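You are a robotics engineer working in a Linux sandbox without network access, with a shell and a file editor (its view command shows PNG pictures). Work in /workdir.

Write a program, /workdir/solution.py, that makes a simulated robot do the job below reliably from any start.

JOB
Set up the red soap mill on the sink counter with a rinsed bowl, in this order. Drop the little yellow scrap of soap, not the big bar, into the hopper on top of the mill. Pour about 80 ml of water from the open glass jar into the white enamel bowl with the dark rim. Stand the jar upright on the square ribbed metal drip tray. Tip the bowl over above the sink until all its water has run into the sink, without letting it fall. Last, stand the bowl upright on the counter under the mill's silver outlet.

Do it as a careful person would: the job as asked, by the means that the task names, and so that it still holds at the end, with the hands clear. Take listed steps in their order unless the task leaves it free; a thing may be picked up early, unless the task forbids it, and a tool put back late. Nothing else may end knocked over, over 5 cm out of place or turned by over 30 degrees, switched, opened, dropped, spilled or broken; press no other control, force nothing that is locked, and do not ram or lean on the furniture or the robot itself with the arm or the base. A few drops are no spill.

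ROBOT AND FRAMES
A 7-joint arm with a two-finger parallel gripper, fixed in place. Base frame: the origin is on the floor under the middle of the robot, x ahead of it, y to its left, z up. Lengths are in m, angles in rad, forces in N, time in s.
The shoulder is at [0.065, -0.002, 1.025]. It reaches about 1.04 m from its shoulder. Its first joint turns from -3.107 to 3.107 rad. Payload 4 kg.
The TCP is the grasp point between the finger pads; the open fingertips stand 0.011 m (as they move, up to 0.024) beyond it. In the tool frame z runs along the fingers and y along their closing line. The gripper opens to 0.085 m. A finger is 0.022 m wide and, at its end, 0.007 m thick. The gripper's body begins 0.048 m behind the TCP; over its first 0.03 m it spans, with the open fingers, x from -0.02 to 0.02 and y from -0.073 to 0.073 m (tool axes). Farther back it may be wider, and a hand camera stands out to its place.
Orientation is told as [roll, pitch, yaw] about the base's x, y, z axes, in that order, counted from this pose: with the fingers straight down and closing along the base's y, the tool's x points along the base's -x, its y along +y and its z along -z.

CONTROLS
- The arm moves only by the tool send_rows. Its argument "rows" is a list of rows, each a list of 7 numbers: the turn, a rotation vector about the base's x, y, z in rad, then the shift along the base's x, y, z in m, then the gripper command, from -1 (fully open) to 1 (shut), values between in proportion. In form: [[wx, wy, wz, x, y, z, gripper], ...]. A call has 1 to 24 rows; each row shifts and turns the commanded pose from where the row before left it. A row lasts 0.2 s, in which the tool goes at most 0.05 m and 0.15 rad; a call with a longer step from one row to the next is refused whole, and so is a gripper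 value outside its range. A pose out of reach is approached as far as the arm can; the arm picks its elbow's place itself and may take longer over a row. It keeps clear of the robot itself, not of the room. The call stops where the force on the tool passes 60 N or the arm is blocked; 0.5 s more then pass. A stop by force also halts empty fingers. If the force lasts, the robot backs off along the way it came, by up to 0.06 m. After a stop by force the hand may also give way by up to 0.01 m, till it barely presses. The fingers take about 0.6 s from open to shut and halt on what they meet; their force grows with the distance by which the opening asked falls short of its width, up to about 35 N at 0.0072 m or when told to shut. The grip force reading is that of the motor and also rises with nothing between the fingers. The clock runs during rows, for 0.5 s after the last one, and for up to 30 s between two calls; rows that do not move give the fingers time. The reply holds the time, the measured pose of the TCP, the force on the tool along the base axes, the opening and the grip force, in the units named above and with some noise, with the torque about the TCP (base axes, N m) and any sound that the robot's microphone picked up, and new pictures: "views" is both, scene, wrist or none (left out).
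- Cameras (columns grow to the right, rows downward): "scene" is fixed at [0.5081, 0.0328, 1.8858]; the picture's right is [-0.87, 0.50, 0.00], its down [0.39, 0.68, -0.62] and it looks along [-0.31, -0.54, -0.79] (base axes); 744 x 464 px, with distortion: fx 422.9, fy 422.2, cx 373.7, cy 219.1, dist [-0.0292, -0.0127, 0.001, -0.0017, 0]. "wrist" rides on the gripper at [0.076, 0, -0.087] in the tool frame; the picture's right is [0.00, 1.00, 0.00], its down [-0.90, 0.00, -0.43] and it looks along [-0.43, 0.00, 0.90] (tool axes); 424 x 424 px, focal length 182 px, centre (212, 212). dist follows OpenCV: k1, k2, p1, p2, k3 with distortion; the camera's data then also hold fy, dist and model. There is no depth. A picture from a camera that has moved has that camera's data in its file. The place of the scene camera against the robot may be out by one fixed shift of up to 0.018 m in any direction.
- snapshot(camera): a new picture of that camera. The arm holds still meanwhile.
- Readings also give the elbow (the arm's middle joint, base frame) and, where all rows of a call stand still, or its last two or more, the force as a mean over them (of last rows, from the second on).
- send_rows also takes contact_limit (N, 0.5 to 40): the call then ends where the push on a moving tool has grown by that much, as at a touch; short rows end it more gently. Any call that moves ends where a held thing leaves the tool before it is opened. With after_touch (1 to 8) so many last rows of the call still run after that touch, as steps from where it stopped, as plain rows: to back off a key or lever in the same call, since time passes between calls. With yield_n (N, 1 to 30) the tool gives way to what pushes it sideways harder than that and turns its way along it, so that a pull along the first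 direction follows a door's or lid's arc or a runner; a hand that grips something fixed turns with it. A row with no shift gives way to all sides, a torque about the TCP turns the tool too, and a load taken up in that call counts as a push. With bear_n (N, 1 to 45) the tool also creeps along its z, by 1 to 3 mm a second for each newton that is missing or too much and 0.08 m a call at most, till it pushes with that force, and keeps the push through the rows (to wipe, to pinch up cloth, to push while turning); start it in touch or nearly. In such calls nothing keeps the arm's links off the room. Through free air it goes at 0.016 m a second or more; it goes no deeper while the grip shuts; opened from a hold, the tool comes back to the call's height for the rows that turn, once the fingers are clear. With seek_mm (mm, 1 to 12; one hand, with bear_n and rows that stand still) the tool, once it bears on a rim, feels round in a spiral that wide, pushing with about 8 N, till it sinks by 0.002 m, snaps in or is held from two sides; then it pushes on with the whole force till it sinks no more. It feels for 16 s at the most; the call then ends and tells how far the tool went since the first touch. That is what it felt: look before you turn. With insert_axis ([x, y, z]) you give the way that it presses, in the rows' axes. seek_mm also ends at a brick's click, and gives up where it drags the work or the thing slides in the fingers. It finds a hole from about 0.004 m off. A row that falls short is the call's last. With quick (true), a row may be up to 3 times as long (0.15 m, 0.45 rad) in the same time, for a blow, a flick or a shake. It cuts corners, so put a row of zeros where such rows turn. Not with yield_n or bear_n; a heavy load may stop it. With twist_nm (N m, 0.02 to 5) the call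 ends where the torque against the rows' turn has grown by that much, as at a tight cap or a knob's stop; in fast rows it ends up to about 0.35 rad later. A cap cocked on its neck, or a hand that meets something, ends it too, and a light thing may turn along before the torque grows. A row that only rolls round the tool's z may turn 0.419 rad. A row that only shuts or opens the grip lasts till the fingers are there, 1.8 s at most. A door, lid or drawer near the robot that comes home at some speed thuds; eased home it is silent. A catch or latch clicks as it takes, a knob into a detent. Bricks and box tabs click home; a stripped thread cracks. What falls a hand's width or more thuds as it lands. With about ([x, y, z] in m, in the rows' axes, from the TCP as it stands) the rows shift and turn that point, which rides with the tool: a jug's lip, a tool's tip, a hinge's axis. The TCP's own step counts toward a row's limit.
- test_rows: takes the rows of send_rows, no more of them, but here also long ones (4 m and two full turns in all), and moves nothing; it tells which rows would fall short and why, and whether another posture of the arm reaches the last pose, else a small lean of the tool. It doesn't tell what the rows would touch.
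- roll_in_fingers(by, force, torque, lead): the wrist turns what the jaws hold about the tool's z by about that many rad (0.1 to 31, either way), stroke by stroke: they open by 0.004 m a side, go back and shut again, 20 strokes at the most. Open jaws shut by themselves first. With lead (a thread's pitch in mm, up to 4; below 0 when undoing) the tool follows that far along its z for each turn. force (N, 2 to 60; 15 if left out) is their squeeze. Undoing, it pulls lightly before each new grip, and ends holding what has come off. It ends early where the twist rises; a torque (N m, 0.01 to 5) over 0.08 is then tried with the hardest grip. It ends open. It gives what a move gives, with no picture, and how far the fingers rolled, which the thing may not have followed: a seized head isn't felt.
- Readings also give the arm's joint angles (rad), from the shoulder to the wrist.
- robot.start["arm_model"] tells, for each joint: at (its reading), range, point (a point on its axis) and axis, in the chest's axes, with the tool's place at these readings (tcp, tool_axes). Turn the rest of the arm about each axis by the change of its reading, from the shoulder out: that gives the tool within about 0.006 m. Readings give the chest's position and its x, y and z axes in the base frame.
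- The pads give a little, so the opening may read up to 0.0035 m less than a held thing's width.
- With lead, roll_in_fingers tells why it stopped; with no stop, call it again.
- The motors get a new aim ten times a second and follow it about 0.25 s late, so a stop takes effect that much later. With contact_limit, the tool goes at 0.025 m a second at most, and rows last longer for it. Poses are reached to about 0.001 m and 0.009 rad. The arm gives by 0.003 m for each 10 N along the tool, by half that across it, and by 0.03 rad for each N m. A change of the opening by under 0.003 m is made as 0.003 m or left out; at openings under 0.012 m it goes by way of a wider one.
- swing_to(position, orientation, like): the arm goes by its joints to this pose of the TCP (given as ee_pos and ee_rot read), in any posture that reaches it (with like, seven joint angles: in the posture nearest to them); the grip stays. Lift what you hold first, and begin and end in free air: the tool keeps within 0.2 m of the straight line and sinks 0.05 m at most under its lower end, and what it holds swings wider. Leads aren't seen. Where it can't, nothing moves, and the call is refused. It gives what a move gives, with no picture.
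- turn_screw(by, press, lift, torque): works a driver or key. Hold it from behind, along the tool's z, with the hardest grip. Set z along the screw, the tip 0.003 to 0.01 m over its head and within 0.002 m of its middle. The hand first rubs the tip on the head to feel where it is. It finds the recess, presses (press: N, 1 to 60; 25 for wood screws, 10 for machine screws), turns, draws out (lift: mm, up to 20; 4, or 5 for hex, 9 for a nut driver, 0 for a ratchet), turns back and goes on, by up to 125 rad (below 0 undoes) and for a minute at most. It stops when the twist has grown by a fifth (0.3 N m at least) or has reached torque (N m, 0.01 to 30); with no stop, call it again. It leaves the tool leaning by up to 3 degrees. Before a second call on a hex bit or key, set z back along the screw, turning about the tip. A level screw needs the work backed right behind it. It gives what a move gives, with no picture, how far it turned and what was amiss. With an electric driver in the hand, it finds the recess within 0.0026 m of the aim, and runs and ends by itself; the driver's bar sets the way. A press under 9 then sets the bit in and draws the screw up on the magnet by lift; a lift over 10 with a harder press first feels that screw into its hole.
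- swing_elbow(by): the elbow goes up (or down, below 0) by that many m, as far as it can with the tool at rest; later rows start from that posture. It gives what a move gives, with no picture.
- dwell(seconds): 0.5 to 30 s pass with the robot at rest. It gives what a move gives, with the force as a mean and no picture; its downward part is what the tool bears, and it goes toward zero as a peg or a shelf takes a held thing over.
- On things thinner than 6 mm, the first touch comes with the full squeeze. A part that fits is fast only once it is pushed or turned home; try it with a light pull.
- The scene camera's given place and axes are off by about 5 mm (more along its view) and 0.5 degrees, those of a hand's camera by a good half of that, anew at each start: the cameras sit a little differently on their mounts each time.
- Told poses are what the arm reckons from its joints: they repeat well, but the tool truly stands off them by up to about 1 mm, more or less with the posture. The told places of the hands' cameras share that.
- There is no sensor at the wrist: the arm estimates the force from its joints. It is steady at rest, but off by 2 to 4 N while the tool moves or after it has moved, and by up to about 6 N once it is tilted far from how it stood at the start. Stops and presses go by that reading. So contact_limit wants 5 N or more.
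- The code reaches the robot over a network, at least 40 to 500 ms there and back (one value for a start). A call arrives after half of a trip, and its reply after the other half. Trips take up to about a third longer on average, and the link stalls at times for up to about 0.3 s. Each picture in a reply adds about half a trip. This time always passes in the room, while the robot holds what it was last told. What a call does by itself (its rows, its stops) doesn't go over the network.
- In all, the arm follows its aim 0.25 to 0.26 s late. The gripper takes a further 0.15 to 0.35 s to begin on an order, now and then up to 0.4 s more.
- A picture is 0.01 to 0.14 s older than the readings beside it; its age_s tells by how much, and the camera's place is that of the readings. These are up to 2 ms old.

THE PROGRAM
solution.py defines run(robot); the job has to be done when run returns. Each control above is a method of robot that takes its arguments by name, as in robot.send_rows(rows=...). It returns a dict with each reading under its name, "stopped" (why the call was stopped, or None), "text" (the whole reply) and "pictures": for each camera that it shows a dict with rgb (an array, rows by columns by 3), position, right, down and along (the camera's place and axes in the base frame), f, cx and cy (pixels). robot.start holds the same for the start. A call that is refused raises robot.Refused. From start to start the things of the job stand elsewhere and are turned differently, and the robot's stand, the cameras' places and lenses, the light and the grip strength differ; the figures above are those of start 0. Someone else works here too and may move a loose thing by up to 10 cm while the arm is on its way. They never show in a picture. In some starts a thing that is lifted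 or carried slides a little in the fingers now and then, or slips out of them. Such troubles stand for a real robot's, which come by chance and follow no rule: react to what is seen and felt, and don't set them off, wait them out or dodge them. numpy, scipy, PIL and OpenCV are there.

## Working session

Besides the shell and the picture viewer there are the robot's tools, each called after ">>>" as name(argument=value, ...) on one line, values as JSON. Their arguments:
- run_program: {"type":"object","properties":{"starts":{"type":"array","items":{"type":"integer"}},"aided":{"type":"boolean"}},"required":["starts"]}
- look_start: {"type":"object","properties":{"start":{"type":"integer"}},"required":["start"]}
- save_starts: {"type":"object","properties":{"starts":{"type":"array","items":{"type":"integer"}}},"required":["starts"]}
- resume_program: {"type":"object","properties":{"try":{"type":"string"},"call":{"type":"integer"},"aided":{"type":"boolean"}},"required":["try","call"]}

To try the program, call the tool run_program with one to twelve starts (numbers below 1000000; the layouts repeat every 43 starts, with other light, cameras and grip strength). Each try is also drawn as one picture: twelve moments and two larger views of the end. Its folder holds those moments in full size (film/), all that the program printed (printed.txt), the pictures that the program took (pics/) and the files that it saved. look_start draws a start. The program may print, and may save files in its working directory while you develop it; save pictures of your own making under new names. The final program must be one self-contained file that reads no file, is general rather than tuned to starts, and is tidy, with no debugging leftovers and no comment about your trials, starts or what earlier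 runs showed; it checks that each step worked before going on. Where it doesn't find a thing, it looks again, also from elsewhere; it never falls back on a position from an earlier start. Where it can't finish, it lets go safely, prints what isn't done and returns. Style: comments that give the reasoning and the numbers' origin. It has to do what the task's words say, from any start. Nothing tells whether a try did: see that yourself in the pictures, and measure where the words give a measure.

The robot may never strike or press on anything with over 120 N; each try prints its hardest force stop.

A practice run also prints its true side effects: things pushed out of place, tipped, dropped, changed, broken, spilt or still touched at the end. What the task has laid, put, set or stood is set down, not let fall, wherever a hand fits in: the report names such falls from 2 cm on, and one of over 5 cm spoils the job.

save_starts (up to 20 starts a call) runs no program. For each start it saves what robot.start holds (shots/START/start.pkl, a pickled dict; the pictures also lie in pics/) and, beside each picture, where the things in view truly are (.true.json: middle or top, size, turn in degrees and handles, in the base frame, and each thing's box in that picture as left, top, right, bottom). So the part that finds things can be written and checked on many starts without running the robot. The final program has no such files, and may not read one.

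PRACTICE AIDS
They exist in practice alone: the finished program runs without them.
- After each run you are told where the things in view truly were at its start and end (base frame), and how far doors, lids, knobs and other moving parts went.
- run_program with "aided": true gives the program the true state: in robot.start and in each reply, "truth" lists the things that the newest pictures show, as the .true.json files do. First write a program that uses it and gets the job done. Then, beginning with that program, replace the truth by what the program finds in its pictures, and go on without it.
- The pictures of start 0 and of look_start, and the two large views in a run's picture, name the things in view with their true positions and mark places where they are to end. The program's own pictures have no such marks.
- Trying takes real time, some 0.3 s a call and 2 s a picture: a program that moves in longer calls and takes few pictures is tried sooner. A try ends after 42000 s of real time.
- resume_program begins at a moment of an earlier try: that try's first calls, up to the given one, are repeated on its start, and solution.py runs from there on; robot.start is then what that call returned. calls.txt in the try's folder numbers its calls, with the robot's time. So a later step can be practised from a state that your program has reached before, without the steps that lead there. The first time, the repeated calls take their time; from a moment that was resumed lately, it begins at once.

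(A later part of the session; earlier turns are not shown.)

```bash
cd /workdir && cat parts/d_steps.py
```

```text
# ---------------------------------------------------------------------------------- the steps' ways

EVERY_15 = np.radians(np.arange(0, 360, 15))
EVERY_20 = np.radians(np.arange(0, 360, 20))
BOWL_OPENING = 0.04     # 18 mm of play on either side of the wall
HELD_WIDTH = {'jar': 2 * JAR_R, 'bowl': 0.0065}
RELEASE_WIDTH = {'jar': OPEN, 'bowl': 0.03}
LOAD_RADIUS = {'jar': JAR_R, 'bowl': BOWL_R}
# Grips on the jar: the hand's dip in degrees, the height on the jar, the cost. For pouring the hand
# dips so far that the camera sees the water over the label, and no farther, or the palm would meet
# the glass. The other grips serve only to move the jar out of a tight place.
POURING_GRIPS = [(18, 0.09, 0), (26, 0.09, 0), (18, 0.11, 0.3), (26, 0.11, 0.3)]
MOVING_GRIPS = [(18, 0.09, 0), (26, 0.11, 0), (10, 0.07, 0.3), (10, 0.1, 0.3), (45, 0.135, 0.3),
                (65, 0.143, 0.3), (80, 0.143, 0.3), (90, 0.143, 0.3)]
POUR_TILTS = np.radians([0, 20, 40, 55, 66, 78, 92])
TIP_TILTS = np.radians([0, 30, 60, 90, 120])


def lookouts(arm, places, target, earlier):
    """Poses from which the wrist camera sees target clear of the fingers and of what stands
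    about, and from another place than the earlier ones."""
    ways = Ways.one().fork(azimuth=EVERY_20, dip=np.radians([50, 65, 80]), far=[0.34, 0.42],
                           roll=[0, -0.6, 0.6])
    sight = pointing(ways.azimuth, ways.dip)[:, :, 2]
    camera = target - ways.far[:, None] * sight
    R = turn(ways.roll[:, None] * sight) @ pointing(ways.azimuth, ways.dip - CAMERA_DIP + 0.2)
    ways.cost = 0.5 * np.abs(ways.roll) + 1.5 * np.cos(ways.dip)
    for other in earlier:
        ways.cost = ways.cost + 4 * np.exp(-(norm(camera - other) / 0.17) ** 2)
    space = Space(arm, places)
    line = target + np.linspace(0.1, 1, 30)[:, None, None] * (camera - target)
    for solid in space.solids:
        if solid.name not in ('unseen', 'counter'):
            ways.cost = ways.cost + 2 * (solid.distance(line).min(0) < 0.005)
    ways.camera = camera
    return ways.posed(space, camera - R @ CAMERA_AT, R, swivels=(0, -40, 40))


def gripped(ways, place, axes):
    """Note how a thing with these axes at this place lies in the hand at the ways' grips."""
    ways.hold_p = apply(inverse(ways.grip_R), foot(place) - ways.grip_p)
    ways.hold_R = inverse(ways.grip_R) @ axes
    return ways


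def stand_off(p, R):
    """Back from a grip along the fingers. Going up from a high grip soon ends the arm's reach."""
    back = np.where((p[..., 2] > COUNTER_Z + 0.13) & (R[..., 2, 2] < -0.85), 0.06, 0.085)
    return p - back[..., None] * R[..., 2]


def lifted(ways, arm, places, name):
    """Go in from the stand-off, and lift. Just off the counter, a thing that stands against another
    is first drawn away from it, and fingers that lie under the mill are drawn out."""
    ways = ways.posed(Space(arm, places, ways.opening[0]), stand_off(ways.grip_p, ways.grip_R), ways.grip_R)
    ways = ways.straight(Space(arm, places, ways.opening[0], without=name), ways.grip_p, stride=0.012)
    space, balls = Space(arm, places, ways.size[0], load=name), LOAD_BALLS[name]
    shifts = np.vstack([np.zeros(3)] + [circle(r, 0, 24) for r in (0.006, 0.012, 0.018, 0.024)])
    centres = (foot(places[name]) + shifts)[:, None] + balls[:, :3]
    room = np.min([(solid.distance(centres + z * UP) - balls[:, 3]).min(1) for z in (0.005, LIFT)
                   for solid in space.solids if solid.name not in ('counter', 'tray')], 0)
    away = shifts[np.argmax(np.minimum(room, 0.008) - 0.1 * norm(shifts))]
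    ways = ways.straight(Space(arm, places, ways.size[0], without=name), ways.p + away + 0.005 * UP)
    ways.origin = np.arange(len(ways))
    ways = ways.fork(back=[0, 0.06], veer=[0, -0.45, 0.45])
    ways = ways[(ways.back > 0) | (ways.veer == 0)]
    ways.cost = ways.cost + 10 * ways.back
    drawn = apply(yawed(ways.veer), ways.back[:, None] * ways.R[:, :, 2] * [1, 1, 0])
    ways = ways.straight(space, ways.p - drawn, stride=0.012)
    ways = ways.straight(Space(arm, places, ways.size[0], load=name, rest='tray'),
                         ways.p + (LIFT - 0.005) * UP, stride=0.012)
    return picked(ways.best(len(ways), each=ways.origin[:, None]))


def picked(ways):
    """Keep the route so far (stand-off, grip, the way out) apart from what is planned after it."""
    ways.pick_p, ways.pick_R = ways.route_p, ways.route_R
    return ways.begin_route()


def soap_grips(arm, places):
    """Across the scrap's width or, if it lies too close to something for that, its length. The
    hand leans only about its closing line, so that both pads come down equally far."""
    place = places['soap']
    for quarter, opening, skews in ((0, 0.05, [0]), (0, 0.042, [0, -12, 12]), (1, 0.06, [0, -8, 8]),
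                                    (0, 0.058, [-20, 20, -30, 30])):
        ways = Ways.one(opening=opening, size=SOAP_SIZE[1 - quarter]).fork(
            half=[0, np.pi], skew=np.radians(skews), pitch=np.radians([90, 75, 60, 45, 35, 105, 120]))
        ways.cost = 0.8 * np.cos(ways.pitch) ** 2 + 3 * np.abs(ways.skew)
        along = place[2] + ways.half + ways.skew
        ways.grip_R = pointing(along + quarter * np.pi / 2, ways.pitch)
        # The pads' lowest corner ends 1.5 mm over the counter, their lower part beside the middle.
        tip, cos, sin = fingertip(ways.size), np.cos(ways.pitch), np.sin(ways.pitch)
        ways.grip_p = foot(place) - apply(ways.grip_R, vec(-0.008 * cos, 0, tip - 0.005))
        ways.grip_p[:, 2] = COUNTER_Z + 0.0015 + tip * sin + 0.011 * np.abs(cos)
        ways = gripped(ways, place, yawed(along))
        try:
            ways = ways.posed(Space(arm, places, opening), stand_off(ways.grip_p, ways.grip_R), ways.grip_R)
            ways = ways.straight(Space(arm, places, opening, without='soap'), ways.grip_p, stride=0.008)
            return picked(ways.straight(Space(arm, places, ways.size[0], without='soap'), ways.route_p[:, 0]))
        except Failed:
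            continue
    raise Failed('there is no clear grip on the soap')


def soap_drops(ways, arm, places, width):
    """Over the hopper, turned so that the scrap's shadow fits well into the opening."""
    mill = places['mill']
    ways = ways.fork(azimuth=EVERY_15, pitch=np.radians(np.arange(10, 91, 10)))
    R = pointing(mill[2] + ways.azimuth, ways.pitch)
    # The scrap's corners are rounded by about 2 mm.
    corners = grid((-0.018, 0.018), (-0.012, 0.012), (-0.005, 0.005)) @ inverse(R @ ways.hold_R)
    spare = (HOPPER_HALF - np.abs(corners @ yawed(mill[2]))[..., :2].max(1)).min(1)
    middle = apply(R, ways.hold_p + ways.hold_R[:, :, 2] * SOAP_SIZE[2] / 2)
    pad = fingertip(width) * np.sin(ways.pitch) + 0.011 * np.cos(ways.pitch)
    height = np.maximum(pad + 0.008, 0.002 - middle[:, 2] - corners[..., 2].min(1))
    ways.drop_p, ways.drop_R = vec(mill[0] - middle[:, 0], mill[1] - middle[:, 1], HOPPER_Z + height), R
    ways.cost = ways.cost + (np.maximum(0.009 - spare, 0) / 0.003) ** 2
    ways = ways.keep(spare > 0.002)
    space = Space(arm, places, width + 0.02, load='soap', rest='mill')
    ways = ways.posed(space, ways.drop_p + 0.04 * UP, ways.drop_R)
    return ways.straight(space, ways.drop_p, stride=0.01)


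def jar_grips(arm, places, styles=POURING_GRIPS):
    place = places['jar']
    ways = Ways.one(opening=OPEN, size=HELD_WIDTH['jar']).fork(azimuth=EVERY_15, style=range(len(styles)))
    ways.pitch, ways.height, ways.cost = np.array(styles)[ways.style.astype(int)].T
    ways.grip_R = pointing(ways.azimuth, np.radians(ways.pitch))
    ways.grip_p = foot(place) + ways.height[:, None] * UP
    return lifted(gripped(ways, place, yawed(ways.azimuth)), arm, places, 'jar')


def tilted(ways, tilt, lip, lip_r, lip_h):
    """The tool's pose with the load tilted toward ways.toward and its lip's low point at lip."""
    lean = turn(np.reshape(tilt, (-1, 1)) * heading(ways.toward + np.pi / 2))
    return ways.tool_for(lip - apply(lean, lip_r * heading(ways.toward) + lip_h * UP),
                         lean @ yawed(ways.facing))


def pour_pose(ways, bowl, tilt):
    """Upright, the jar hangs beside the bowl. As it tilts its lip comes in and down, to 20 mm short
    of the bowl's middle and about 35 mm over the rim; the stream carries a little forward."""
    short = np.interp(tilt, POUR_TILTS[[0, 2, 3]], [0.085, 0.035, 0.02])
    height = np.interp(tilt, POUR_TILTS, [0.2, 0.19, 0.162, 0.128, 0.106, 0.095, 0.095])
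    lip = foot(bowl) - short * heading(ways.toward) + (height + ways.higher[:, None]) * UP
    return tilted(ways, tilt, lip, JAR_LIP_R, JAR_H)


def pours(ways, arm, places, count):
    """Carry the jar beside the bowl and roll it sideways, so that it lies on a finger."""
    space = Space(arm, places, HELD_WIDTH['jar'], load='jar')
    ways = ways.fork(toward=EVERY_20, side=[1, -1], higher=[0, 0.02])
    ways.facing = ways.toward + ways.side * np.pi / 2
    swing = np.abs(wrap(ways.facing - bearing(ways.load_pose()[1][:, :, 0])))
    ways.cost = ways.cost + 25 * ways.higher + 0.3 * swing
    ways = ways.keep(swing < 2.2)
    for tilt in POUR_TILTS[[0, -1]]:
        ways = ways.reachable(space, *pour_pose(ways, places['bowl'], tilt))
    ways = ways.promising(count, each=np.c_[ways.q, ways.side])
    ways = ways.carried(space, *pour_pose(ways, places['bowl'], 0))
    return there_and_back(ways, space, lambda w, tilt: pour_pose(w, places['bowl'], tilt), POUR_TILTS[1:])


def there_and_back(ways, space, pose_at, tilts):
    """Keep those ways from whose end the load can be tilted; they come back to where they were."""
    trial = ways[:]
    trial.index = np.arange(len(ways))
    for tilt in tilts:
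        trial = trial.straight(space, *pose_at(trial, tilt), stride=0.015)
    ways = ways[trial.index]
    ways.cost = ways.cost + 0.5 * (trial.cost - ways.cost)
    return ways


def set_downs(ways, arm, places, load, count, rest='counter'):
    """Carry the load to over ways.spot, facing ways.facing, lower it, open and draw back."""
    space = Space(arm, places, HELD_WIDTH[load], load=load, rest=rest)
    swing = np.abs(wrap(ways.facing - bearing(ways.load_pose()[1][:, :, 0])))
    ways.cost = ways.cost + 0.2 * swing
    ways = ways.keep(swing < 2.6)
    ways = ways.reachable(space, *ways.tool_for(ways.spot, yawed(ways.facing)))
    ways = ways.promising(count, each=np.c_[ways.q, ways.facing])
    ways = ways.carried(space, *ways.tool_for(ways.spot + (LIFT - 0.005) * UP, yawed(ways.facing)))
    ways = ways.straight(space, ways.p - (LIFT - 0.005) * UP, stride=0.01)
    return ways.straight(Space(arm, places, RELEASE_WIDTH[load], without=load),
                         stand_off(ways.p, ways.R), stride=0.012)


def tray_stands(ways, arm, places, count):
    """As near the tray's middle as the filter's spout above it lets the camera come; 30 mm off
    the middle the foot is still 10 mm inside the rim."""
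    ways = ways.fork(facing=EVERY_15, dx=[0, -0.028, 0.028], dy=[0, -0.028, 0.028])
    ways.spot = to_world(places['tray'], vec(ways.dx, ways.dy, COUNTER_Z + TRAY_FLOOR))
    ways.cost = ways.cost + 20 * np.hypot(ways.dx, ways.dy)
    return set_downs(ways, arm, places, 'jar', count, rest='tray')


def bowl_grips(arm, places):
    """By the wall, one finger inside, the pads along the wall's lean and 27 mm down it: deep
    enough to bear the bowl's lever, and still above the water."""
    place = places['bowl']
    ways = Ways.one(opening=BOWL_OPENING, size=HELD_WIDTH['bowl']).fork(
        at=EVERY_20, camera=[1, -1], pitch=np.radians([90, 70, 110]))
    ways.cost = 5 * np.cos(ways.pitch) ** 2
    wall = yawed(ways.at) @ turn([0, BOWL_FLARE, 0])
    ways.grip_R = wall @ pointing(ways.camera * np.pi / 2, ways.pitch)
    rim = foot(place) + (BOWL_R - 0.001) * heading(ways.at) + BOWL_H * UP
    ways.grip_p = rim - 0.003 * wall[:, :, 2]
    return lifted(gripped(ways, place, yawed(ways.at)), arm, places, 'bowl')


def tip_pose(ways, room, tilt):
    """The bowl turns about the point of its rim that the water leaves by, which sinks a little."""
    height = COUNTER_Z + np.interp(tilt, TIP_TILTS[[0, 2, 3]], [BOWL_H + LIFT, 0.085, 0.05])
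    return tilted(ways, tilt, to_world(room, vec(ways.sink_x, ways.sink_y, height)), BOWL_R, BOWL_H)


def tips(ways, arm, places, count):
    """Carry the bowl over the basin, which spans x = +-0.22 and y = 0.13 to 0.49, and tip it away
    from the fingers so that they stay dry. The lip stays 9 cm or more inside the basin."""
    space = Space(arm, places, HELD_WIDTH['bowl'], load='bowl')
    ways = ways.fork(facing=EVERY_20, sink_x=[0.11, 0.04, -0.1], sink_y=[0.23, 0.28], off=[0, -0.7, 0.7])
    ways.toward = ways.facing + np.pi + ways.off
    swing = np.abs(wrap(ways.facing - bearing(ways.load_pose()[1][:, :, 0])))
    # The water runs on ahead of the lip, and the bowl behind it shall be over the basin too.
    for ahead in (0.06, -BOWL_R):
        x, y, _ = (vec(ways.sink_x, ways.sink_y, 0) + ahead * heading(ways.toward - places['room'][2])).T
        ways.cost = ways.cost + 30 * np.maximum(np.maximum(np.abs(x) - 0.15, 0.2 - y), 0)
    ways.cost = ways.cost + 0.2 * swing + 0.8 * np.abs(ways.off)
    ways = ways.keep(swing < 2.6).best(40 * count)
    for tilt in TIP_TILTS[[0, -1]]:
        ways = ways.reachable(space, *tip_pose(ways, places['room'], tilt))
    ways = ways.promising(count, each=np.c_[ways.q, ways.facing])
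    ways = ways.carried(space, *tip_pose(ways, places['room'], 0))
    return there_and_back(ways, space, lambda w, tilt: tip_pose(w, places['room'], tilt), TIP_TILTS[1:])


def outlet_spot(places):
    return to_world(places['mill'], [OUTLET_X, 0, COUNTER_Z])


def outlet_stands(ways, arm, places, count):
    ways = ways.fork(facing=EVERY_15)
    ways.spot = np.tile(outlet_spot(places), (len(ways), 1))
    return set_downs(ways, arm, places, 'bowl', count)


def varied(ways, count):
    """The best of the ways, as unlike in their grips as they can be."""
    ways.outlook = np.zeros(len(ways))
    return ways.promising(count, each=np.c_[ways.grip_R[:, :, 2], ways.flip])


def jar_ways(arm, places):
    """Grips on the jar from which the pour and the tray can both be reached."""
    ways = pours(varied(jar_grips(arm, places), 60), arm, places, 300)
    return tray_stands(varied(ways, 30), arm, places, 200)


def bowl_ways(arm, places):
    """Grips on the bowl from which the sink and the mill can both be reached."""
    ways = tips(varied(bowl_grips(arm, places), 50), arm, places, 300)
    return outlet_stands(varied(ways, 40), arm, places, 200)


def spot_stands(ways, arm, places, name, spot):
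    ways = ways.fork(facing=EVERY_15)
    ways.spot = np.tile(foot(spot), (len(ways), 1))
    return set_downs(ways, arm, places, name, 150)


def free_spots(arm, places, name, count, near):
    """Spots on the counter beside the sink with much room round them, 8 cm or more apart."""
    spots = to_world(places['room'], grid(np.arange(0.34, 0.86, 0.02), np.arange(0.08, 0.3, 0.02),
                                          [COUNTER_Z + 0.01]))
    solids = [solid for other, place in places.items() if other not in ('room', name)
              for solid in thing_solids(other, place)]
    room = np.min([solid.distance(spots + z * UP) for solid in solids for z in (0, 0.13)], 0)
    merit = np.minimum(room, 0.16) - 0.05 * norm(spots - near)
    merit[room < LOAD_RADIUS[name] + 0.02] = -np.inf
    for _ in range(count):
        if np.isfinite(merit.max()):
            spot = spots[np.argmax(merit)]
            merit[norm(spots - spot) < 0.08] = -np.inf
            yield vec(spot[0], spot[1], 0)


def clearing(arm, places, wanted, names):
    """Which of these things to move, to which spot and by which grips, so that the wanted step
    finds a way."""
    for name in names:
        for spot in free_spots(arm, places, name, 5, foot(places[name])):
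            def ways(arm, places):
                grips = jar_grips(arm, places, MOVING_GRIPS) if name == 'jar' else bowl_grips(arm, places)
                return spot_stands(varied(grips, 30), arm, places, name, spot)
            try:
                ways(arm, places)
                wanted(arm, {**places, name: spot})
                return name, spot, ways
            except Failed:
                continue
    raise Failed('things stand too close for the hand, and there is no way to make room')
```

```bash
cd /workdir && cat parts/e_see.py parts/f_motion.py
```

```text
# ---------------------------------------------------------------------------------- pictures

class View:
    """A picture with its camera. Colours are taken as differences of logarithms and only ever
    compared across an edge, so exposure and colour cast drop out."""

    def __init__(self, picture, robot_balls, mount=np.zeros(6)):
        """mount: the camera's shift and turn from its given place, in its own axes."""
        axes = np.array([picture[key] for key in ('right', 'down', 'along')]).T
        self.position, self.axes = picture['position'] + axes @ mount[:3], axes @ turn(mount[3:])
        self.f = np.float32([picture['f'], picture.get('fy', picture['f'])])
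        self.centre = np.float32([picture['cx'], picture['cy']]) - 0.5
        rgb = np.float32(picture['rgb'])
        if 'dist' in picture:
            K = np.array([[self.f[0], 0, self.centre[0]], [0, self.f[1], self.centre[1]], [0, 0, 1]])
            maps = cv2.initUndistortRectifyMap(K, np.array(picture['dist']), None, K, rgb.shape[1::-1],
                                               cv2.CV_32FC1)
            rgb = cv2.remap(rgb, *maps, cv2.INTER_CUBIC, borderMode=cv2.BORDER_REPLICATE).clip(0)
        r, g, b = np.log(rgb + 15).transpose(2, 0, 1)   # the 15 quiets the grain in dark parts
        self.colours = {'red': r - g, 'blue': b - r, 'yellow': g - b - np.abs(r - g),
                        'dark': -(r + g + b) / 3}
        self.blurred = {}
        self.robot = np.zeros(r.shape, np.uint8)
        for *centre, radius in robot_balls:
            outline = self.project(centre + radius * BALL)
            if norm(centre - self.position) > radius + 0.01 and np.abs(outline).max() < 5000:
                cv2.fillConvexPoly(self.robot, cv2.convexHull(np.int32(outline)), 1)

    def depth(self, points):
        return (points - self.position) @ self.axes[:, 2]

    def project(self, points):
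        """Pixels of points; those behind the camera come out far off the picture."""
        local = np.float32(points - self.position) @ np.float32(self.axes)
        return local[..., :2] / np.maximum(local[..., 2:], 1e-4) * self.f + self.centre

    def sample(self, colour, blur, points):
        """NaN off the picture, and for 'dark' on the robot, which is itself black and white."""
        if (colour, blur) not in self.blurred:
            image = cv2.GaussianBlur(self.colours[colour], (0, 0), blur)
            self.blurred[colour, blur] = np.where(self.robot * (colour == 'dark'), np.nan, image)
        pixels = self.project(points).reshape(len(points), -1, 2).clip(-9, 9999)
        return cv2.remap(self.blurred[colour, blur], pixels, None, cv2.INTER_LINEAR,
                         borderValue=np.nan).reshape(points.shape[:-1])

    def shows(self, points, solids):
        """Which points lie in the picture with neither the robot nor a solid before them."""
        free = np.isfinite(self.sample('dark', 1, points))
        line = points + np.linspace(0.02, 0.98, 50)[:, None, None] * (self.position - points)
        for solid in solids:
            free &= solid.distance(line).min(0) > 0
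        return free


BALL = np.vstack([circle(np.sqrt(1 - z * z), z, 10) for z in (-0.92, -0.55, 0, 0.55, 0.92)])


def slab(x, y, z, chamfer=0.0):
    """Corners of a box with these half sizes in x and y, between the heights z."""
    return np.vstack([grid((-x, x), (chamfer - y, y - chamfer), z),
                      grid((chamfer - x, x - chamfer), (-y, y), z)])


def upright(x, radius, z):
    return np.vstack([circle(radius, height, 24) for height in z]) + [x, 0, 0]


def lying(x, radius, z):
    return upright(0, radius, x)[:, ::-1] + z * UP


class Hull:
    """A convex part, known by its corners, that has more of a colour than what lies round it.
    step: the contrast that counts as a clear edge."""

    def __init__(self, colour, step, corners):
        self.colour, self.step, self.corners = colour, step, corners

    def sides(self, eye, centre):
        """The sides of the outline as seen from eye: their ends, and the outward normals of the
        planes through them and the eye."""
        rays = self.corners - eye
        sight = (centre - eye) / norm(centre - eye)
        across = np.linalg.svd([sight])[2][1:]
        flat = rays @ across.T / np.maximum(rays @ sight, 1e-3)[:, None]
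        a = self.corners[cv2.convexHull(np.float32(1000 * flat), returnPoints=False).ravel()]
        b = np.roll(a, -1, 0)
        normals = np.cross(a - eye, b - eye)
        normals *= (np.sign(normals @ (eye - self.corners.mean(0))) / (norm(normals) + 1e-12))[:, None]
        return a, b, normals

    def probes(self, eye, angle, others, count):
        a, b, normals = self.sides(eye, self.corners.mean(0))
        ends = np.cumsum(norm(np.cross(a - eye, b - eye)) + 1e-12)
        at = (np.arange(count) + 0.5) / count * ends[-1]
        side = np.searchsorted(ends, at)
        share = (ends[side] - at) / np.diff(np.r_[0, ends])[side]
        points = b[side] + share[:, None] * (a - b)[side]
        gap = angle * norm(points - eye)[:, None] * normals[side]
        free = np.ones(count, bool)
        for other in others:        # no edge shows where parts overlap
            free &= ((points + gap - eye) @ other.sides(eye, other.corners.mean(0))[2].T).max(1) > 0
        return np.array([[points - gap], [points + gap]])[:, :, free]


class Ring:
    """A level ring of round section; it has to stand out from both its sides."""

    def __init__(self, colour, step, radius, height, thickness):
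        self.colour, self.step, self.radius, self.height, self.half = colour, step, radius, height, thickness / 2

    def probes(self, eye, angle, others, count):
        points = circle(self.radius, self.height, count)
        across = np.cross(np.cross(UP, points), points - eye)
        across = np.array([across, -across]) / norm(across)[:, None]
        gap = angle * norm(points - eye)[:, None]
        return points + across * np.array([np.maximum(self.half - gap, 0), self.half + gap])[:, None]


class Lines:
    """Straight edges (from, to, toward the darker side), whatever the view."""

    def __init__(self, step, edges):
        self.colour, self.step, self.edges = 'dark', step, np.array(edges, float)

    def probes(self, eye, angle, others, count):
        a, b, toward = self.edges.transpose(1, 0, 2)
        ends = np.cumsum(norm(b - a))
        at = (np.arange(count) + 0.5) / count * ends[-1]
        side = np.searchsorted(ends, at)
        points = b[side] + ((ends[side] - at) / norm(b - a)[side])[:, None] * (a - b)[side]
        across = np.cross((b - a)[side], points - eye)
        across *= (np.sign((across * toward[side]).sum(1)) / norm(across))[:, None]
        gap = angle * norm(points - eye)[:, None] * across
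        return np.array([[points + gap], [points - gap]])


def level_edges(corners, closed, side):
    """Edges along corners in the counter's plane, darker on their left (side 1) or right (-1)."""
    a = np.c_[corners, np.zeros(len(corners))]
    return [(p, q, side * np.cross(UP, q - p)) for p, q in zip(a, np.roll(a, -1, 0) if closed else a[1:])]


# What the things look like, from their foot. The parts' sizes were fitted to close-up pictures.
SHAPES = {
    'soap': [Hull('yellow', 0.3, slab(0.0197, 0.0127, (0.001, 0.011), 0.003))],
    'jar': [Ring('yellow', 0.08, JAR_RING_R, JAR_RING_H, 0.003)],
    'bowl': [Ring('blue', 0.25, BOWL_R, BOWL_H, 0.003)],
    'tray': [Hull('dark', 0.5, slab(TRAY_HALF, TRAY_HALF, (0, TRAY_H), 0.005))],
    'pusher': [Hull('dark', 0.8, slab(0.026, 0.019, (0, 0.026))),
               Hull('red', 0.5, upright(0, 0.012, (0.066, 0.08)))],
    'mill': [Hull('red', 0.5, slab(0.0315, 0.0245, (0.15, HOPPER_Z - COUNTER_Z))),     # hopper
             Hull('red', 0.5, lying((-0.056, 0.05), 0.036, 0.144)),                    # drum
             Hull('red', 0.5, upright(0.02, 0.019, (0.01, 0.12))),                     # column
             Hull('red', 0.5, upright(0.022, 0.049, (0, 0.01))),                       # foot
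             Hull(None, 0, lying((-0.092, -0.056), 0.037, 0.144))],                    # outlet
    'room': [Lines(0.25, level_edges([(-0.6, 0), (1.02, 0), (1.02, 0.5)], False, -1)
                   + level_edges([(-0.268, 0.09), (0.265, 0.09), (0.265, 0.595), (-0.268, 0.595)], True, 1))],
    # The tips and the far edges of the open pads, in the tool frame.
    'pads': [Lines(0.5, [np.array(edge) * [1, side, 1] for side in (1, -1) for edge in (
        [(0.006, 0.0426, 0.0108), (-0.006, 0.0426, 0.0108), (0, 0, -1)],
        [(-0.011, 0.0426, 0.005), (-0.011, 0.0426, -0.023), (1, 0, 0)])])],
}


class Match:
    """Tells how well a shape fits a view, for poses near a given one: by the contrast between
    points gap pixels inside and outside its outline, from 0 (no edge) to nearly 1."""

    def __init__(self, view, shape, p, R, gap, count=48):
        self.view, self.blur, self.parts = view, round(0.5 * gap + 0.1, 1), []
        eye = (view.position - p) @ R
        for part in shape:
            if part.colour:
                others = [other for other in shape if other is not part and other.colour in (part.colour, None)]
                probes = part.probes(eye, gap / view.f[0], others, count)
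                if probes.size:
                    self.parts.append((part, np.float32(probes)))

    def edges(self, p, R):
        """For poses p, R: each probe's share."""
        found = []
        for part, probes in self.parts:
            points = np.float32(p)[:, None] + probes.reshape(-1, 3) @ np.float32(inverse(R))
            values = self.view.sample(part.colour, self.blur, points).reshape(len(p), *probes.shape[:-1])
            contrast = (values[:, 0] - values[:, 1]).min(1) / part.step
            found.append(np.tanh(np.nan_to_num(contrast).clip(-0.1)))
        return np.hstack(found) if found else np.zeros((len(p), 1))

    def __call__(self, p, R):
        return self.edges(p, R).mean(1)

    def shown(self, p, R, solids):
        """The share of the outline that should show at this pose."""
        if not self.parts:
            return 0
        return self.view.shows(p + np.vstack([probes[0, 0] for _, probes in self.parts]) @ R.T, solids).mean()


def climb(score, mean, spread, count=160, rounds=5):
    """The cross-entropy method: try values at random, narrow down on the best eighth, repeat."""
    rng, root = np.random.default_rng(0), np.diag(spread)
    for _ in range(rounds):
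        tries = np.vstack([mean, mean + rng.standard_normal((count, len(mean))) @ root.T])
        best = tries[np.argsort(-score(tries), kind='stable')[:20]]
        weights = np.log(20.5 / np.arange(1, 21))
        mean = np.average(best, 0, weights)
        root = 1.3 * np.linalg.cholesky(np.cov(best.T, aweights=weights) + np.diag(spread * 0.01 + 1e-9) ** 2)
    return mean


def standing(places):
    """The feet and axes of things that stand at these places on the counter."""
    return vec(places[..., 0], places[..., 1], COUNTER_Z), yawed(places[..., 2])


# ---------------------------------------------------------------------------------- moving

class Motion:
    """Sends moves to the robot and keeps its last readings."""

    def __init__(self, robot):
        self.robot, self.arm = robot, Arm(robot.start)
        self.rng = np.random.default_rng(0)
        self.grip = -1.0
        self.note(robot.start)

    def note(self, reply):
        self.q, self.p = np.array(reply['joint angles']), np.array(reply['ee_pos'])
        self.R = Rotation.from_euler('xyz', reply['ee_rot']).as_matrix() @ TOOL_DOWN
        self.width = reply['width']
        return reply.get('stopped')

    def glide(self, ps, Rs, speed=0.16, spin=0.55, **options):
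        """Through these poses by rows, starting and ending softly so that water doesn't slosh.
        Tells why the robot stopped early, or None."""
        ps, Rs = np.vstack([self.p, ps]), np.concatenate([[self.R], np.reshape(Rs, (-1, 3, 3))])
        spans = np.maximum(norm(np.diff(ps, axis=0)) / speed, norm(turn_between(Rs[:-1], Rs[1:])) / spin)
        times = np.r_[0, np.cumsum(spans + 1e-6)]
        count = int(times[-1] * np.pi / 2 / 0.2) + 2
        at = times[-1] * (1 - np.cos(np.linspace(0, np.pi, count + 1))) / 2
        p = np.stack([np.interp(at, times, column) for column in ps.T], 1)
        R = Slerp(times, Rotation.from_matrix(Rs))(at).as_matrix()
        rows = np.c_[turn_between(R[:-1], R[1:]), np.diff(p, axis=0), np.full(count, self.grip)]
        for first in range(0, count, 24):
            stopped = self.note(self.robot.send_rows(rows=rows[first:first + 24].tolist(), **options))
            if stopped:
                return stopped
        if norm(self.p - ps[-1]) > 0.008 or norm(turn_between(self.R, Rs[-1])) > 0.06:
            return 'the arm fell short'
        return None

    def go(self, ps, Rs, **options):
        stopped = self.glide(ps, Rs, **options)
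        if stopped:
            raise Failed(f'a move was stopped ({stopped})')

    def follow(self, ps, Rs, **options):
        """Along a route, with a halt at each corner so that none is cut."""
        for p, R in zip(ps, Rs):
            if norm(p - self.p) > 0.0015 or norm(turn_between(self.R, R)) > 0.012:
                self.go(p, R, **options)

    def swing(self, space, end, hold):
        """By the joints to a posture. Tells whether there was a clear way."""
        for direct in (True, False, False):
            vias = plan_swing(space, self.q, end, hold, self.rng, direct)
            if vias is None:
                return False
            try:
                for via in vias:
                    for q in swing_legs(self.arm, self.q, via):
                        self.swing_leg(q)
                return True
            except self.robot.Refused:
                continue
        return False

    def swing_leg(self, q):
        p, R, _, _ = self.arm.forward(q[None])
        angles = Rotation.from_matrix(R[0] @ TOOL_DOWN).as_euler('xyz')
        stopped = self.note(self.robot.swing_to(position=p[0].tolist(), orientation=angles.tolist(),
                                                like=q.tolist()))
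        if stopped or np.abs(self.q - q).max() > 0.2:
            raise Failed(f'a swing ended elsewhere ({stopped})')

    def open_to(self, width):
        self.grip = float(np.clip(1 - 2 * width / OPEN, -1, 1))
        self.note(self.robot.send_rows(rows=[[0, 0, 0, 0, 0, 0, self.grip]] * 4))

    def wait(self, seconds):
        self.note(self.robot.dwell(seconds=seconds))
```

```bash
cd /workdir && cat parts/g_job.py dev_aided.py dev_log.py build.py
```

```text
# ---------------------------------------------------------------------------------- the job

THINGS = ('mill', 'tray', 'bowl', 'jar', 'soap', 'pusher')
MOVED = 0.005       # a thing found this far from where a plan had it calls for a new plan


class Job:
    """The steps. Each can be begun again after a failure, whatever the hand then holds."""

    def __init__(self, robot):
        self.motion = Motion(robot)
        self.arm = self.motion.arm
        self.eyes = Eyes(robot, self.motion)
        self.places = self.eyes.places
        self.wanted = list(THINGS)      # what stands on the counter and has to be kept track of
        self.held = self.hold_p = self.hold_R = self.held_width = None
        self.first_ml = None

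    # ------------------------------------------------------------------------------ looking

    def look(self):
        """Look from where the arm stands. Tells whether anything has moved or gone."""
        before = dict(self.places)
        self.eyes.look([name for name in self.wanted if name != self.held], self.held, self.hold_p, self.hold_R)
        return any(name not in self.places or name not in before
                   or norm(self.places[name][:2] - before[name][:2]) > MOVED
                   for name in {*before, *self.places})

    def missing(self):
        return [name for name in self.wanted if name not in self.places and name != self.held]

    def survey(self, least=0):
        """Look over the counter from one place after another till everything is found."""
        earlier = []
        for x, y in [(0.5, 0.2), (0.7, 0.2), (0.62, 0.1), (0.4, 0.25), (0.65, 0.3), (0.8, 0.12),
                     (0.55, 0.15), (0.45, 0.1)]:
            if len(earlier) >= least and not self.missing():
                return
            places = dict(self.places)
            if {'mill', 'jar'} & {*self.missing()}:
                places['unseen'] = places['room']
            ways = lookouts(self.arm, places, to_world(places['room'], [x, y, COUNTER_Z + 0.03]), earlier)
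            earlier.append(self.swing(ways, Space(self.arm, places, self.motion.width), 0.25).camera[0])
            self.look()
        if self.missing() == ['pusher']:    # only something to keep clear of
            self.wanted.remove('pusher')
        if self.missing():
            raise Failed("I can't find the " + ' or the '.join(self.missing()))

    def check_hold(self):
        """See that the load is still in the fingers, and how it lies there now."""
        hold = self.eyes.in_hand(self.held, self.hold_p, self.hold_R)
        if hold is None or self.motion.width < self.held_width - 0.004:
            name, self.held = self.held, None
            raise Failed(f'the {name} is not in the fingers')
        self.hold_p, self.hold_R = hold

    # ------------------------------------------------------------------------------ handling

    def here(self):
        """The present state as a way to plan on from."""
        return Ways.one(q=self.motion.q, p=self.motion.p, R=self.motion.R, hold_p=self.hold_p,
                        hold_R=self.hold_R).begin_route()

    def swing(self, ways, space, haste=0.1):
        """Go to the start of the best of these ways that can be got to, and return that way."""
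        ways.cost = ways.cost + haste * np.abs(ways.first_q - self.motion.q).max(1)
        ways = ways.best(6, each=np.round(ways.first_q / 0.3))
        for i in range(len(ways)):
            if self.motion.swing(space, ways.first_q[i], (self.hold_p, self.hold_R)):
                return ways[[i]]
        raise Failed('there is no clear way for the arm')

    def take(self, name, plan):
        """Have this thing in hand, by a grip that suits plan; make room first if there is none."""
        if self.held == name:
            return
        self.survey()
        try:
            ways = plan(self.arm, self.places)
        except Failed:
            other, spot, moving = clearing(self.arm, self.places, plan,
                                           [n for n in ('jar', 'bowl') if n in self.places])
            self.pick(other, moving, moving(self.arm, self.places))
            self.set_down(lambda here: spot_stands(here, self.arm, self.places, other, spot))
            self.survey()
            ways = plan(self.arm, self.places)
        self.pick(name, plan, ways)

    def pick(self, name, plan, ways):
        for _ in range(4):
            planned = self.places[name]
            self.motion.open_to(ways.opening[0])
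            way = self.swing(ways, Space(self.arm, self.places, ways.opening[0]))
            if not self.look():
                break
            self.survey()
            ways = plan(self.arm, self.places)
        else:
            raise Failed(f"the {name} doesn't stay in place")
        # The close look is the better one: move the route along with the thing.
        ps = to_world(self.places[name], to_local(planned, way.pick_p[0]))
        Rs = yawed(self.places[name][2] - planned[2]) @ way.pick_R[0]
        self.motion.follow(ps[:1], Rs[:1])
        stopped = self.motion.glide(ps[1], Rs[1], contact_limit=12)
        if (stopped and norm(self.motion.p - ps[1]) > 0.004) or not self.eyes.still_there(name):
            self.motion.go(ps[0], Rs[0])
            raise Failed(f"the fingers didn't get round the {name}")
        self.motion.open_to(way.size[0] - 0.01)     # 7 mm short gives the full squeeze
        self.held, self.hold_p, self.hold_R = name, way.hold_p[0], way.hold_R[0]
        self.held_width = way.size[0] - 0.002
        del self.places[name]
        self.motion.follow(ps[2:], Rs[2:], speed=0.08)
        self.check_hold()

    def carry(self, plan):
        """Carry the load along the best of plan's ways, and again if things have moved meanwhile."""
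        for _ in range(4):
            way, ps, Rs = plan(self.here())
            self.motion.follow(ps, Rs)
            before = self.here().load_pose()
            self.check_hold()
            after = self.here().load_pose()
            slid = norm(after[0] - before[0])[0] > MOVED or norm(turn_between(before[1], after[1]))[0] > 0.06
            if not self.look() and not slid:
                way.hold_p, way.hold_R = self.hold_p[None], self.hold_R[None]
                return way
            if self.missing():
                raise Failed('I have lost sight of the ' + self.missing()[0])
        raise Failed("things don't stay in place")

    def set_down(self, plan):
        """Stand the load where plan says, let go, draw back, and see that it stands there."""
        def to_above(here):
            way = plan(here).best(1)
            return way, way.route_p[0, :-2], way.route_R[0, :-2]

        way, name = self.carry(to_above), self.held
        (p,), (R,) = way.tool_for(way.spot, yawed(way.facing))
        if self.motion.glide(p + 0.006 * UP, R, speed=0.03, contact_limit=8) is None:
            self.motion.glide(p - 0.001 * UP, R, speed=0.008, contact_limit=6)
        if self.motion.p[2] > p[2] + 0.008:
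            self.motion.go(p + LIFT * UP, R)
            raise Failed(f'the {name} met something on the way down')
        self.motion.open_to(RELEASE_WIDTH[name])
        self.held, self.places[name] = None, way.spot[0] * [1, 1, 0]
        self.motion.go(stand_off(self.motion.p, R), R, speed=0.08)
        self.look()
        self.survey()

    def recover(self):
        """After a failure: put down what is held, get clear, and look again."""
        if self.held:
            try:
                self.check_hold()
            except Failed:
                pass
        if self.held in ('jar', 'bowl'):
            spot = next(free_spots(self.arm, self.places, self.held, 1, self.motion.p))
            self.set_down(lambda here: spot_stands(here, self.arm, self.places, self.held, spot))
        elif not self.held:
            self.motion.open_to(OPEN if self.motion.width > 0.04 else 0.04)
            self.motion.glide(stand_off(self.motion.p, self.motion.R), self.motion.R, contact_limit=12)
            self.look()
            self.survey()

    # ------------------------------------------------------------------------------ the steps

    def find_things(self):
        self.eyes.find_room()
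        self.survey(least=2)

    def drop_soap(self):
        self.take('soap', soap_grips)
        for _ in range(4):
            ways = soap_drops(self.here(), self.arm, self.places, self.motion.width)
            away = np.abs(ways.first_q - self.motion.q).max(1)
            ways.cost = ways.cost + np.minimum(3 * away, 1)
            if away[np.argmin(ways.cost)] < 0.1:
                break
            self.swing(ways, Space(self.arm, self.places, self.motion.width, load='soap'))
            self.check_hold()
            self.look()
        else:
            raise Failed("the scrap doesn't stay put in the fingers")
        way = ways.best(1)
        self.motion.follow(way.route_p[0], way.route_R[0], contact_limit=10)
        self.motion.open_to(self.motion.width + 0.02)
        self.held = None
        self.motion.go(way.route_p[0, 0], way.route_R[0, 0])
        if not self.eyes.soap_in_hopper():
            raise Failed("the scrap isn't in the hopper")
        self.wanted.remove('soap')

    def pour(self):
        def to_bowl(here):
            ways = pours(here, self.arm, self.places, 72).best(10)
            ways.index = np.arange(len(ways))
            way = ways[tray_stands(ways, self.arm, self.places, 100).best(1).index]
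            return way, way.route_p[0], way.route_R[0]

        self.take('jar', jar_ways)
        way = self.carry(to_bowl)
        self.pour_out(way)

    def tilt(self, pose_at, tilts, seconds, spin):
        """Through these tilts, hold the last, and come back."""
        ps, Rs = (np.concatenate(a) for a in zip(*map(pose_at, tilts)))
        self.motion.follow(ps[:1], Rs[:1])
        self.motion.go(ps[1:], Rs[1:], spin=spin)
        self.motion.wait(seconds)
        self.motion.go(ps[-2::-1], Rs[-2::-1])
        self.check_hold()

    def stand_jar(self):
        self.take('jar', lambda arm, places: tray_stands(
            varied(jar_grips(arm, places, MOVING_GRIPS), 30), arm, places, 200))
        self.set_down(lambda here: tray_stands(here, self.arm, self.places, 150))
        if np.abs(to_local(self.places['tray'], foot(self.places['jar']))[:2]).max() > 0.042:
            raise Failed("the jar isn't wholly on the tray")

    def tip_bowl(self):
        def to_sink(here):
            ways = tips(here, self.arm, self.places, 100).best(15)
            ways.index = np.arange(len(ways))
            way = ways[outlet_stands(ways, self.arm, self.places, 120).best(1).index]
            return way, way.route_p[0], way.route_R[0]

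        self.take('bowl', bowl_ways)
        way = self.carry(to_sink)
        self.tilt(lambda tilt: tip_pose(way, self.places['room'], tilt), TIP_TILTS, 3, 0.4)

    def stand_bowl(self):
        self.take('bowl', lambda arm, places: outlet_stands(
            varied(bowl_grips(arm, places), 50), arm, places, 200))
        self.set_down(lambda here: outlet_stands(here, self.arm, self.places, 24))
        if norm(foot(self.places['bowl']) - outlet_spot(self.places)) > 0.015:
            raise Failed("the bowl isn't under the outlet")


def run(robot):
    job = Job(robot)
    steps = [('finding the things', job.find_things),
             ('the soap scrap into the hopper', job.drop_soap),
             ('80 ml into the bowl', job.pour),
             ('the jar onto the tray', job.stand_jar),
             ('the bowl emptied over the sink', job.tip_bowl),
             ('the bowl under the outlet', job.stand_bowl)]
    for number, (title, step) in enumerate(steps):
        for attempt in range(5):
            try:
                if attempt:
                    job.recover()
                step()
                break
            except Failed as why:
                print(f'{title}: {why}')
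        else:
            print('Not done:', '; '.join(title for title, _ in steps[number:]))
            return
    print('All steps are done.')
# ---- development only: the true state stands in for the eyes
class Eyes:
    def __init__(s,robot,motion): s.robot,s.motion,s.places=robot,motion,{}; s.t={}
    def shoot(s,cams):
        t={}
        for c in cams: t.update({x['name']:x for x in s.robot.snapshot(camera=c)['truth']})
        return t
    def room(s,t):
        if 'soap mill hopper' in t:
            h=t['soap mill hopper']; m=vec(*h['top'][:2],np.radians(h['yaw']))
        elif 'sink bowl' in t and 'room' not in s.places:
            h=t['sink bowl']; m=to_world(vec(*h['centre'][:2],np.radians(h['yaw'])),[0.72,-0.166,0])+[0,0,np.radians(h['yaw'])]
        else: return
        s.places['room']=to_world(m,[-0.72,-0.15,0])+[0,0,m[2]]; return m
    def find_room(s): s.room({x['name']:x for x in s.robot.start['truth']})
    def look(s,names,held,hp,hR):
        t=s.shoot(('wrist','scene'))
        if 'soap mill hopper' in t:
            m=s.places['mill']=s.room(t); s.places['pusher']=to_world(m,[-0.03,0.14,0])+[0,0,m[2]]
        for k,n in (('soap','soap end'),('jar','glass jar'),('bowl','enamel bowl'),('tray','drip tray')):
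            if k in names and n in t:
                p=t[n].get('centre',t[n].get('top')); new=vec(p[0],p[1],np.radians(t[n]['yaw'])*(k in('soap','tray')))
                if k in s.places and norm(new[:2]-s.places[k][:2])>0.003: print('  moved',k,new-s.places[k],'call',s.robot.n)
                if t[n].get('tilt',0)>3: print('  tilted',t[n])
                s.places[k]=new
    def in_hand(s,name,hp,hR):
        t=s.shoot(('wrist',)).get({'soap':'soap end','jar':'glass jar','bowl':'enamel bowl'}[name])
        if t is None: return None
        h={'soap':0.006,'jar':0.0865,'bowl':0.0305}[name]
        e=s.motion.R.T@(np.array(t['centre'])-s.motion.p)-(hp+hR[:,2]*h)
        if norm(e)>0.004 or abs(t['tilt']-np.degrees(np.arccos(min(1,(s.motion.R@hR)[2,2]))))>4: print('  hold',name,'call',s.robot.n,'err',(e*1000).round(1),'tilt',t['tilt'],'model %.1f'%np.degrees(np.arccos(min(1,(s.motion.R@hR)[2,2]))),'w',s.motion.width)
        return None if norm(e)>0.02 else (hp+e*(norm(e)>0.002),hR)
    def still_there(s,name): s.shoot(('wrist',)); return True
    def soap_in_hopper(s):
        t=s.shoot(('wrist',)).get('soap end'); print('  soap',t and (to_local(s.places['mill'],t['centre']),t['tilt'])); return True
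def _pour_out(self,way):
    for deg in (78,80,82,84,86):
        tilts=np.r_[POUR_TILTS[POUR_TILTS<np.radians(deg-1)],np.radians(deg)]
        w=self.motion.wait
        def wait(sec):
            if deg in (80,84): self.eyes.shoot(('wrist',))
            w(sec)
        self.motion.wait=wait
        self.tilt(lambda t:pour_pose(way,self.places['bowl'],t),tilts,4,0.35); self.motion.wait=w
Job.pour_out=_pour_out
# ---- development only: logging of calls and pictures
import pickle as _pk, time as _time, sys as _sys, traceback as _tb
np.set_printoptions(precision=4, suppress=True, linewidth=170)
class _Tap:
    def __init__(s, robot):
        s.r=robot; s.start=robot.start; s.Refused=robot.Refused; s.last=robot.start; s.n=0; s.k=0; s.job=None; s.log=[]
        _pk.dump(dict(robot.start), open('start.pkl','wb'))
    def __getattr__(s, name):
        f=getattr(s.r,name)
        def call(**kw):
            s.n+=1; who='>'.join(x.name for x in _tb.extract_stack()[:-1] if x.filename.endswith('solution.py') and x.name not in('run','_run'))
            try: r=f(**kw)
            except s.r.Refused as e: print('  REFUSED',s.n,name,who,e); raise
            if 'ee_pos' in r:
                s.last=r; s.log.append((s.n,name,who,kw,{k:v for k,v in r.items() if k!='pictures'}))
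                if r.get('stopped'): print('  STOP',s.n,who,r['stopped'],r['force'])
                if 'sound' in r.get('text','').lower() or 'heard' in r.get('text','').lower(): print('  TEXT',s.n,who,[l for l in r['text'].split('\n') if 'sound' in l.lower() or 'heard' in l.lower()])
            for cam,p in r.get('pictures',{}).items():
                j=s.job; d=dict(p); d.update(cam=cam,who=who,call=s.n,truth=r.get('truth'),reading={k:s.last.get(k) for k in('ee_pos','ee_rot','width','joint angles','t')},
                    places=dict(j.places),held=j.held,hold=(j.hold_p,j.hold_R))
                _pk.dump(d,open('v%03d.pkl'%s.k,'wb')); s.k+=1
            return r
        return call
_run=run; _init=Job.__init__
def _job_init(self,robot):
    robot.job=self; self.places={}; self.held=self.hold_p=self.hold_R=None; _init(self,robot)
Job.__init__=_job_init
def run(robot):
    tap=_Tap(robot); t=_time.process_time()
    try: _run(tap)
    finally:
        _pk.dump(tap.log,open('log.pkl','wb')); print('calls',tap.n,'pictures',tap.k,'t',tap.last['t'],'cpu %.0f'%(_time.process_time()-t))
import glob,sys
src=''.join(open(f).read() for f in sorted(glob.glob('/workdir/parts/*.py'))).rstrip()+'\n'
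open('/workdir/src.py','w').write(src)
tail=''.join(open('/workdir/'+f).read() for f in sys.argv[1:])
open('/workdir/solution.py','w').write(src+('\n\n'+tail if tail else ''))
```

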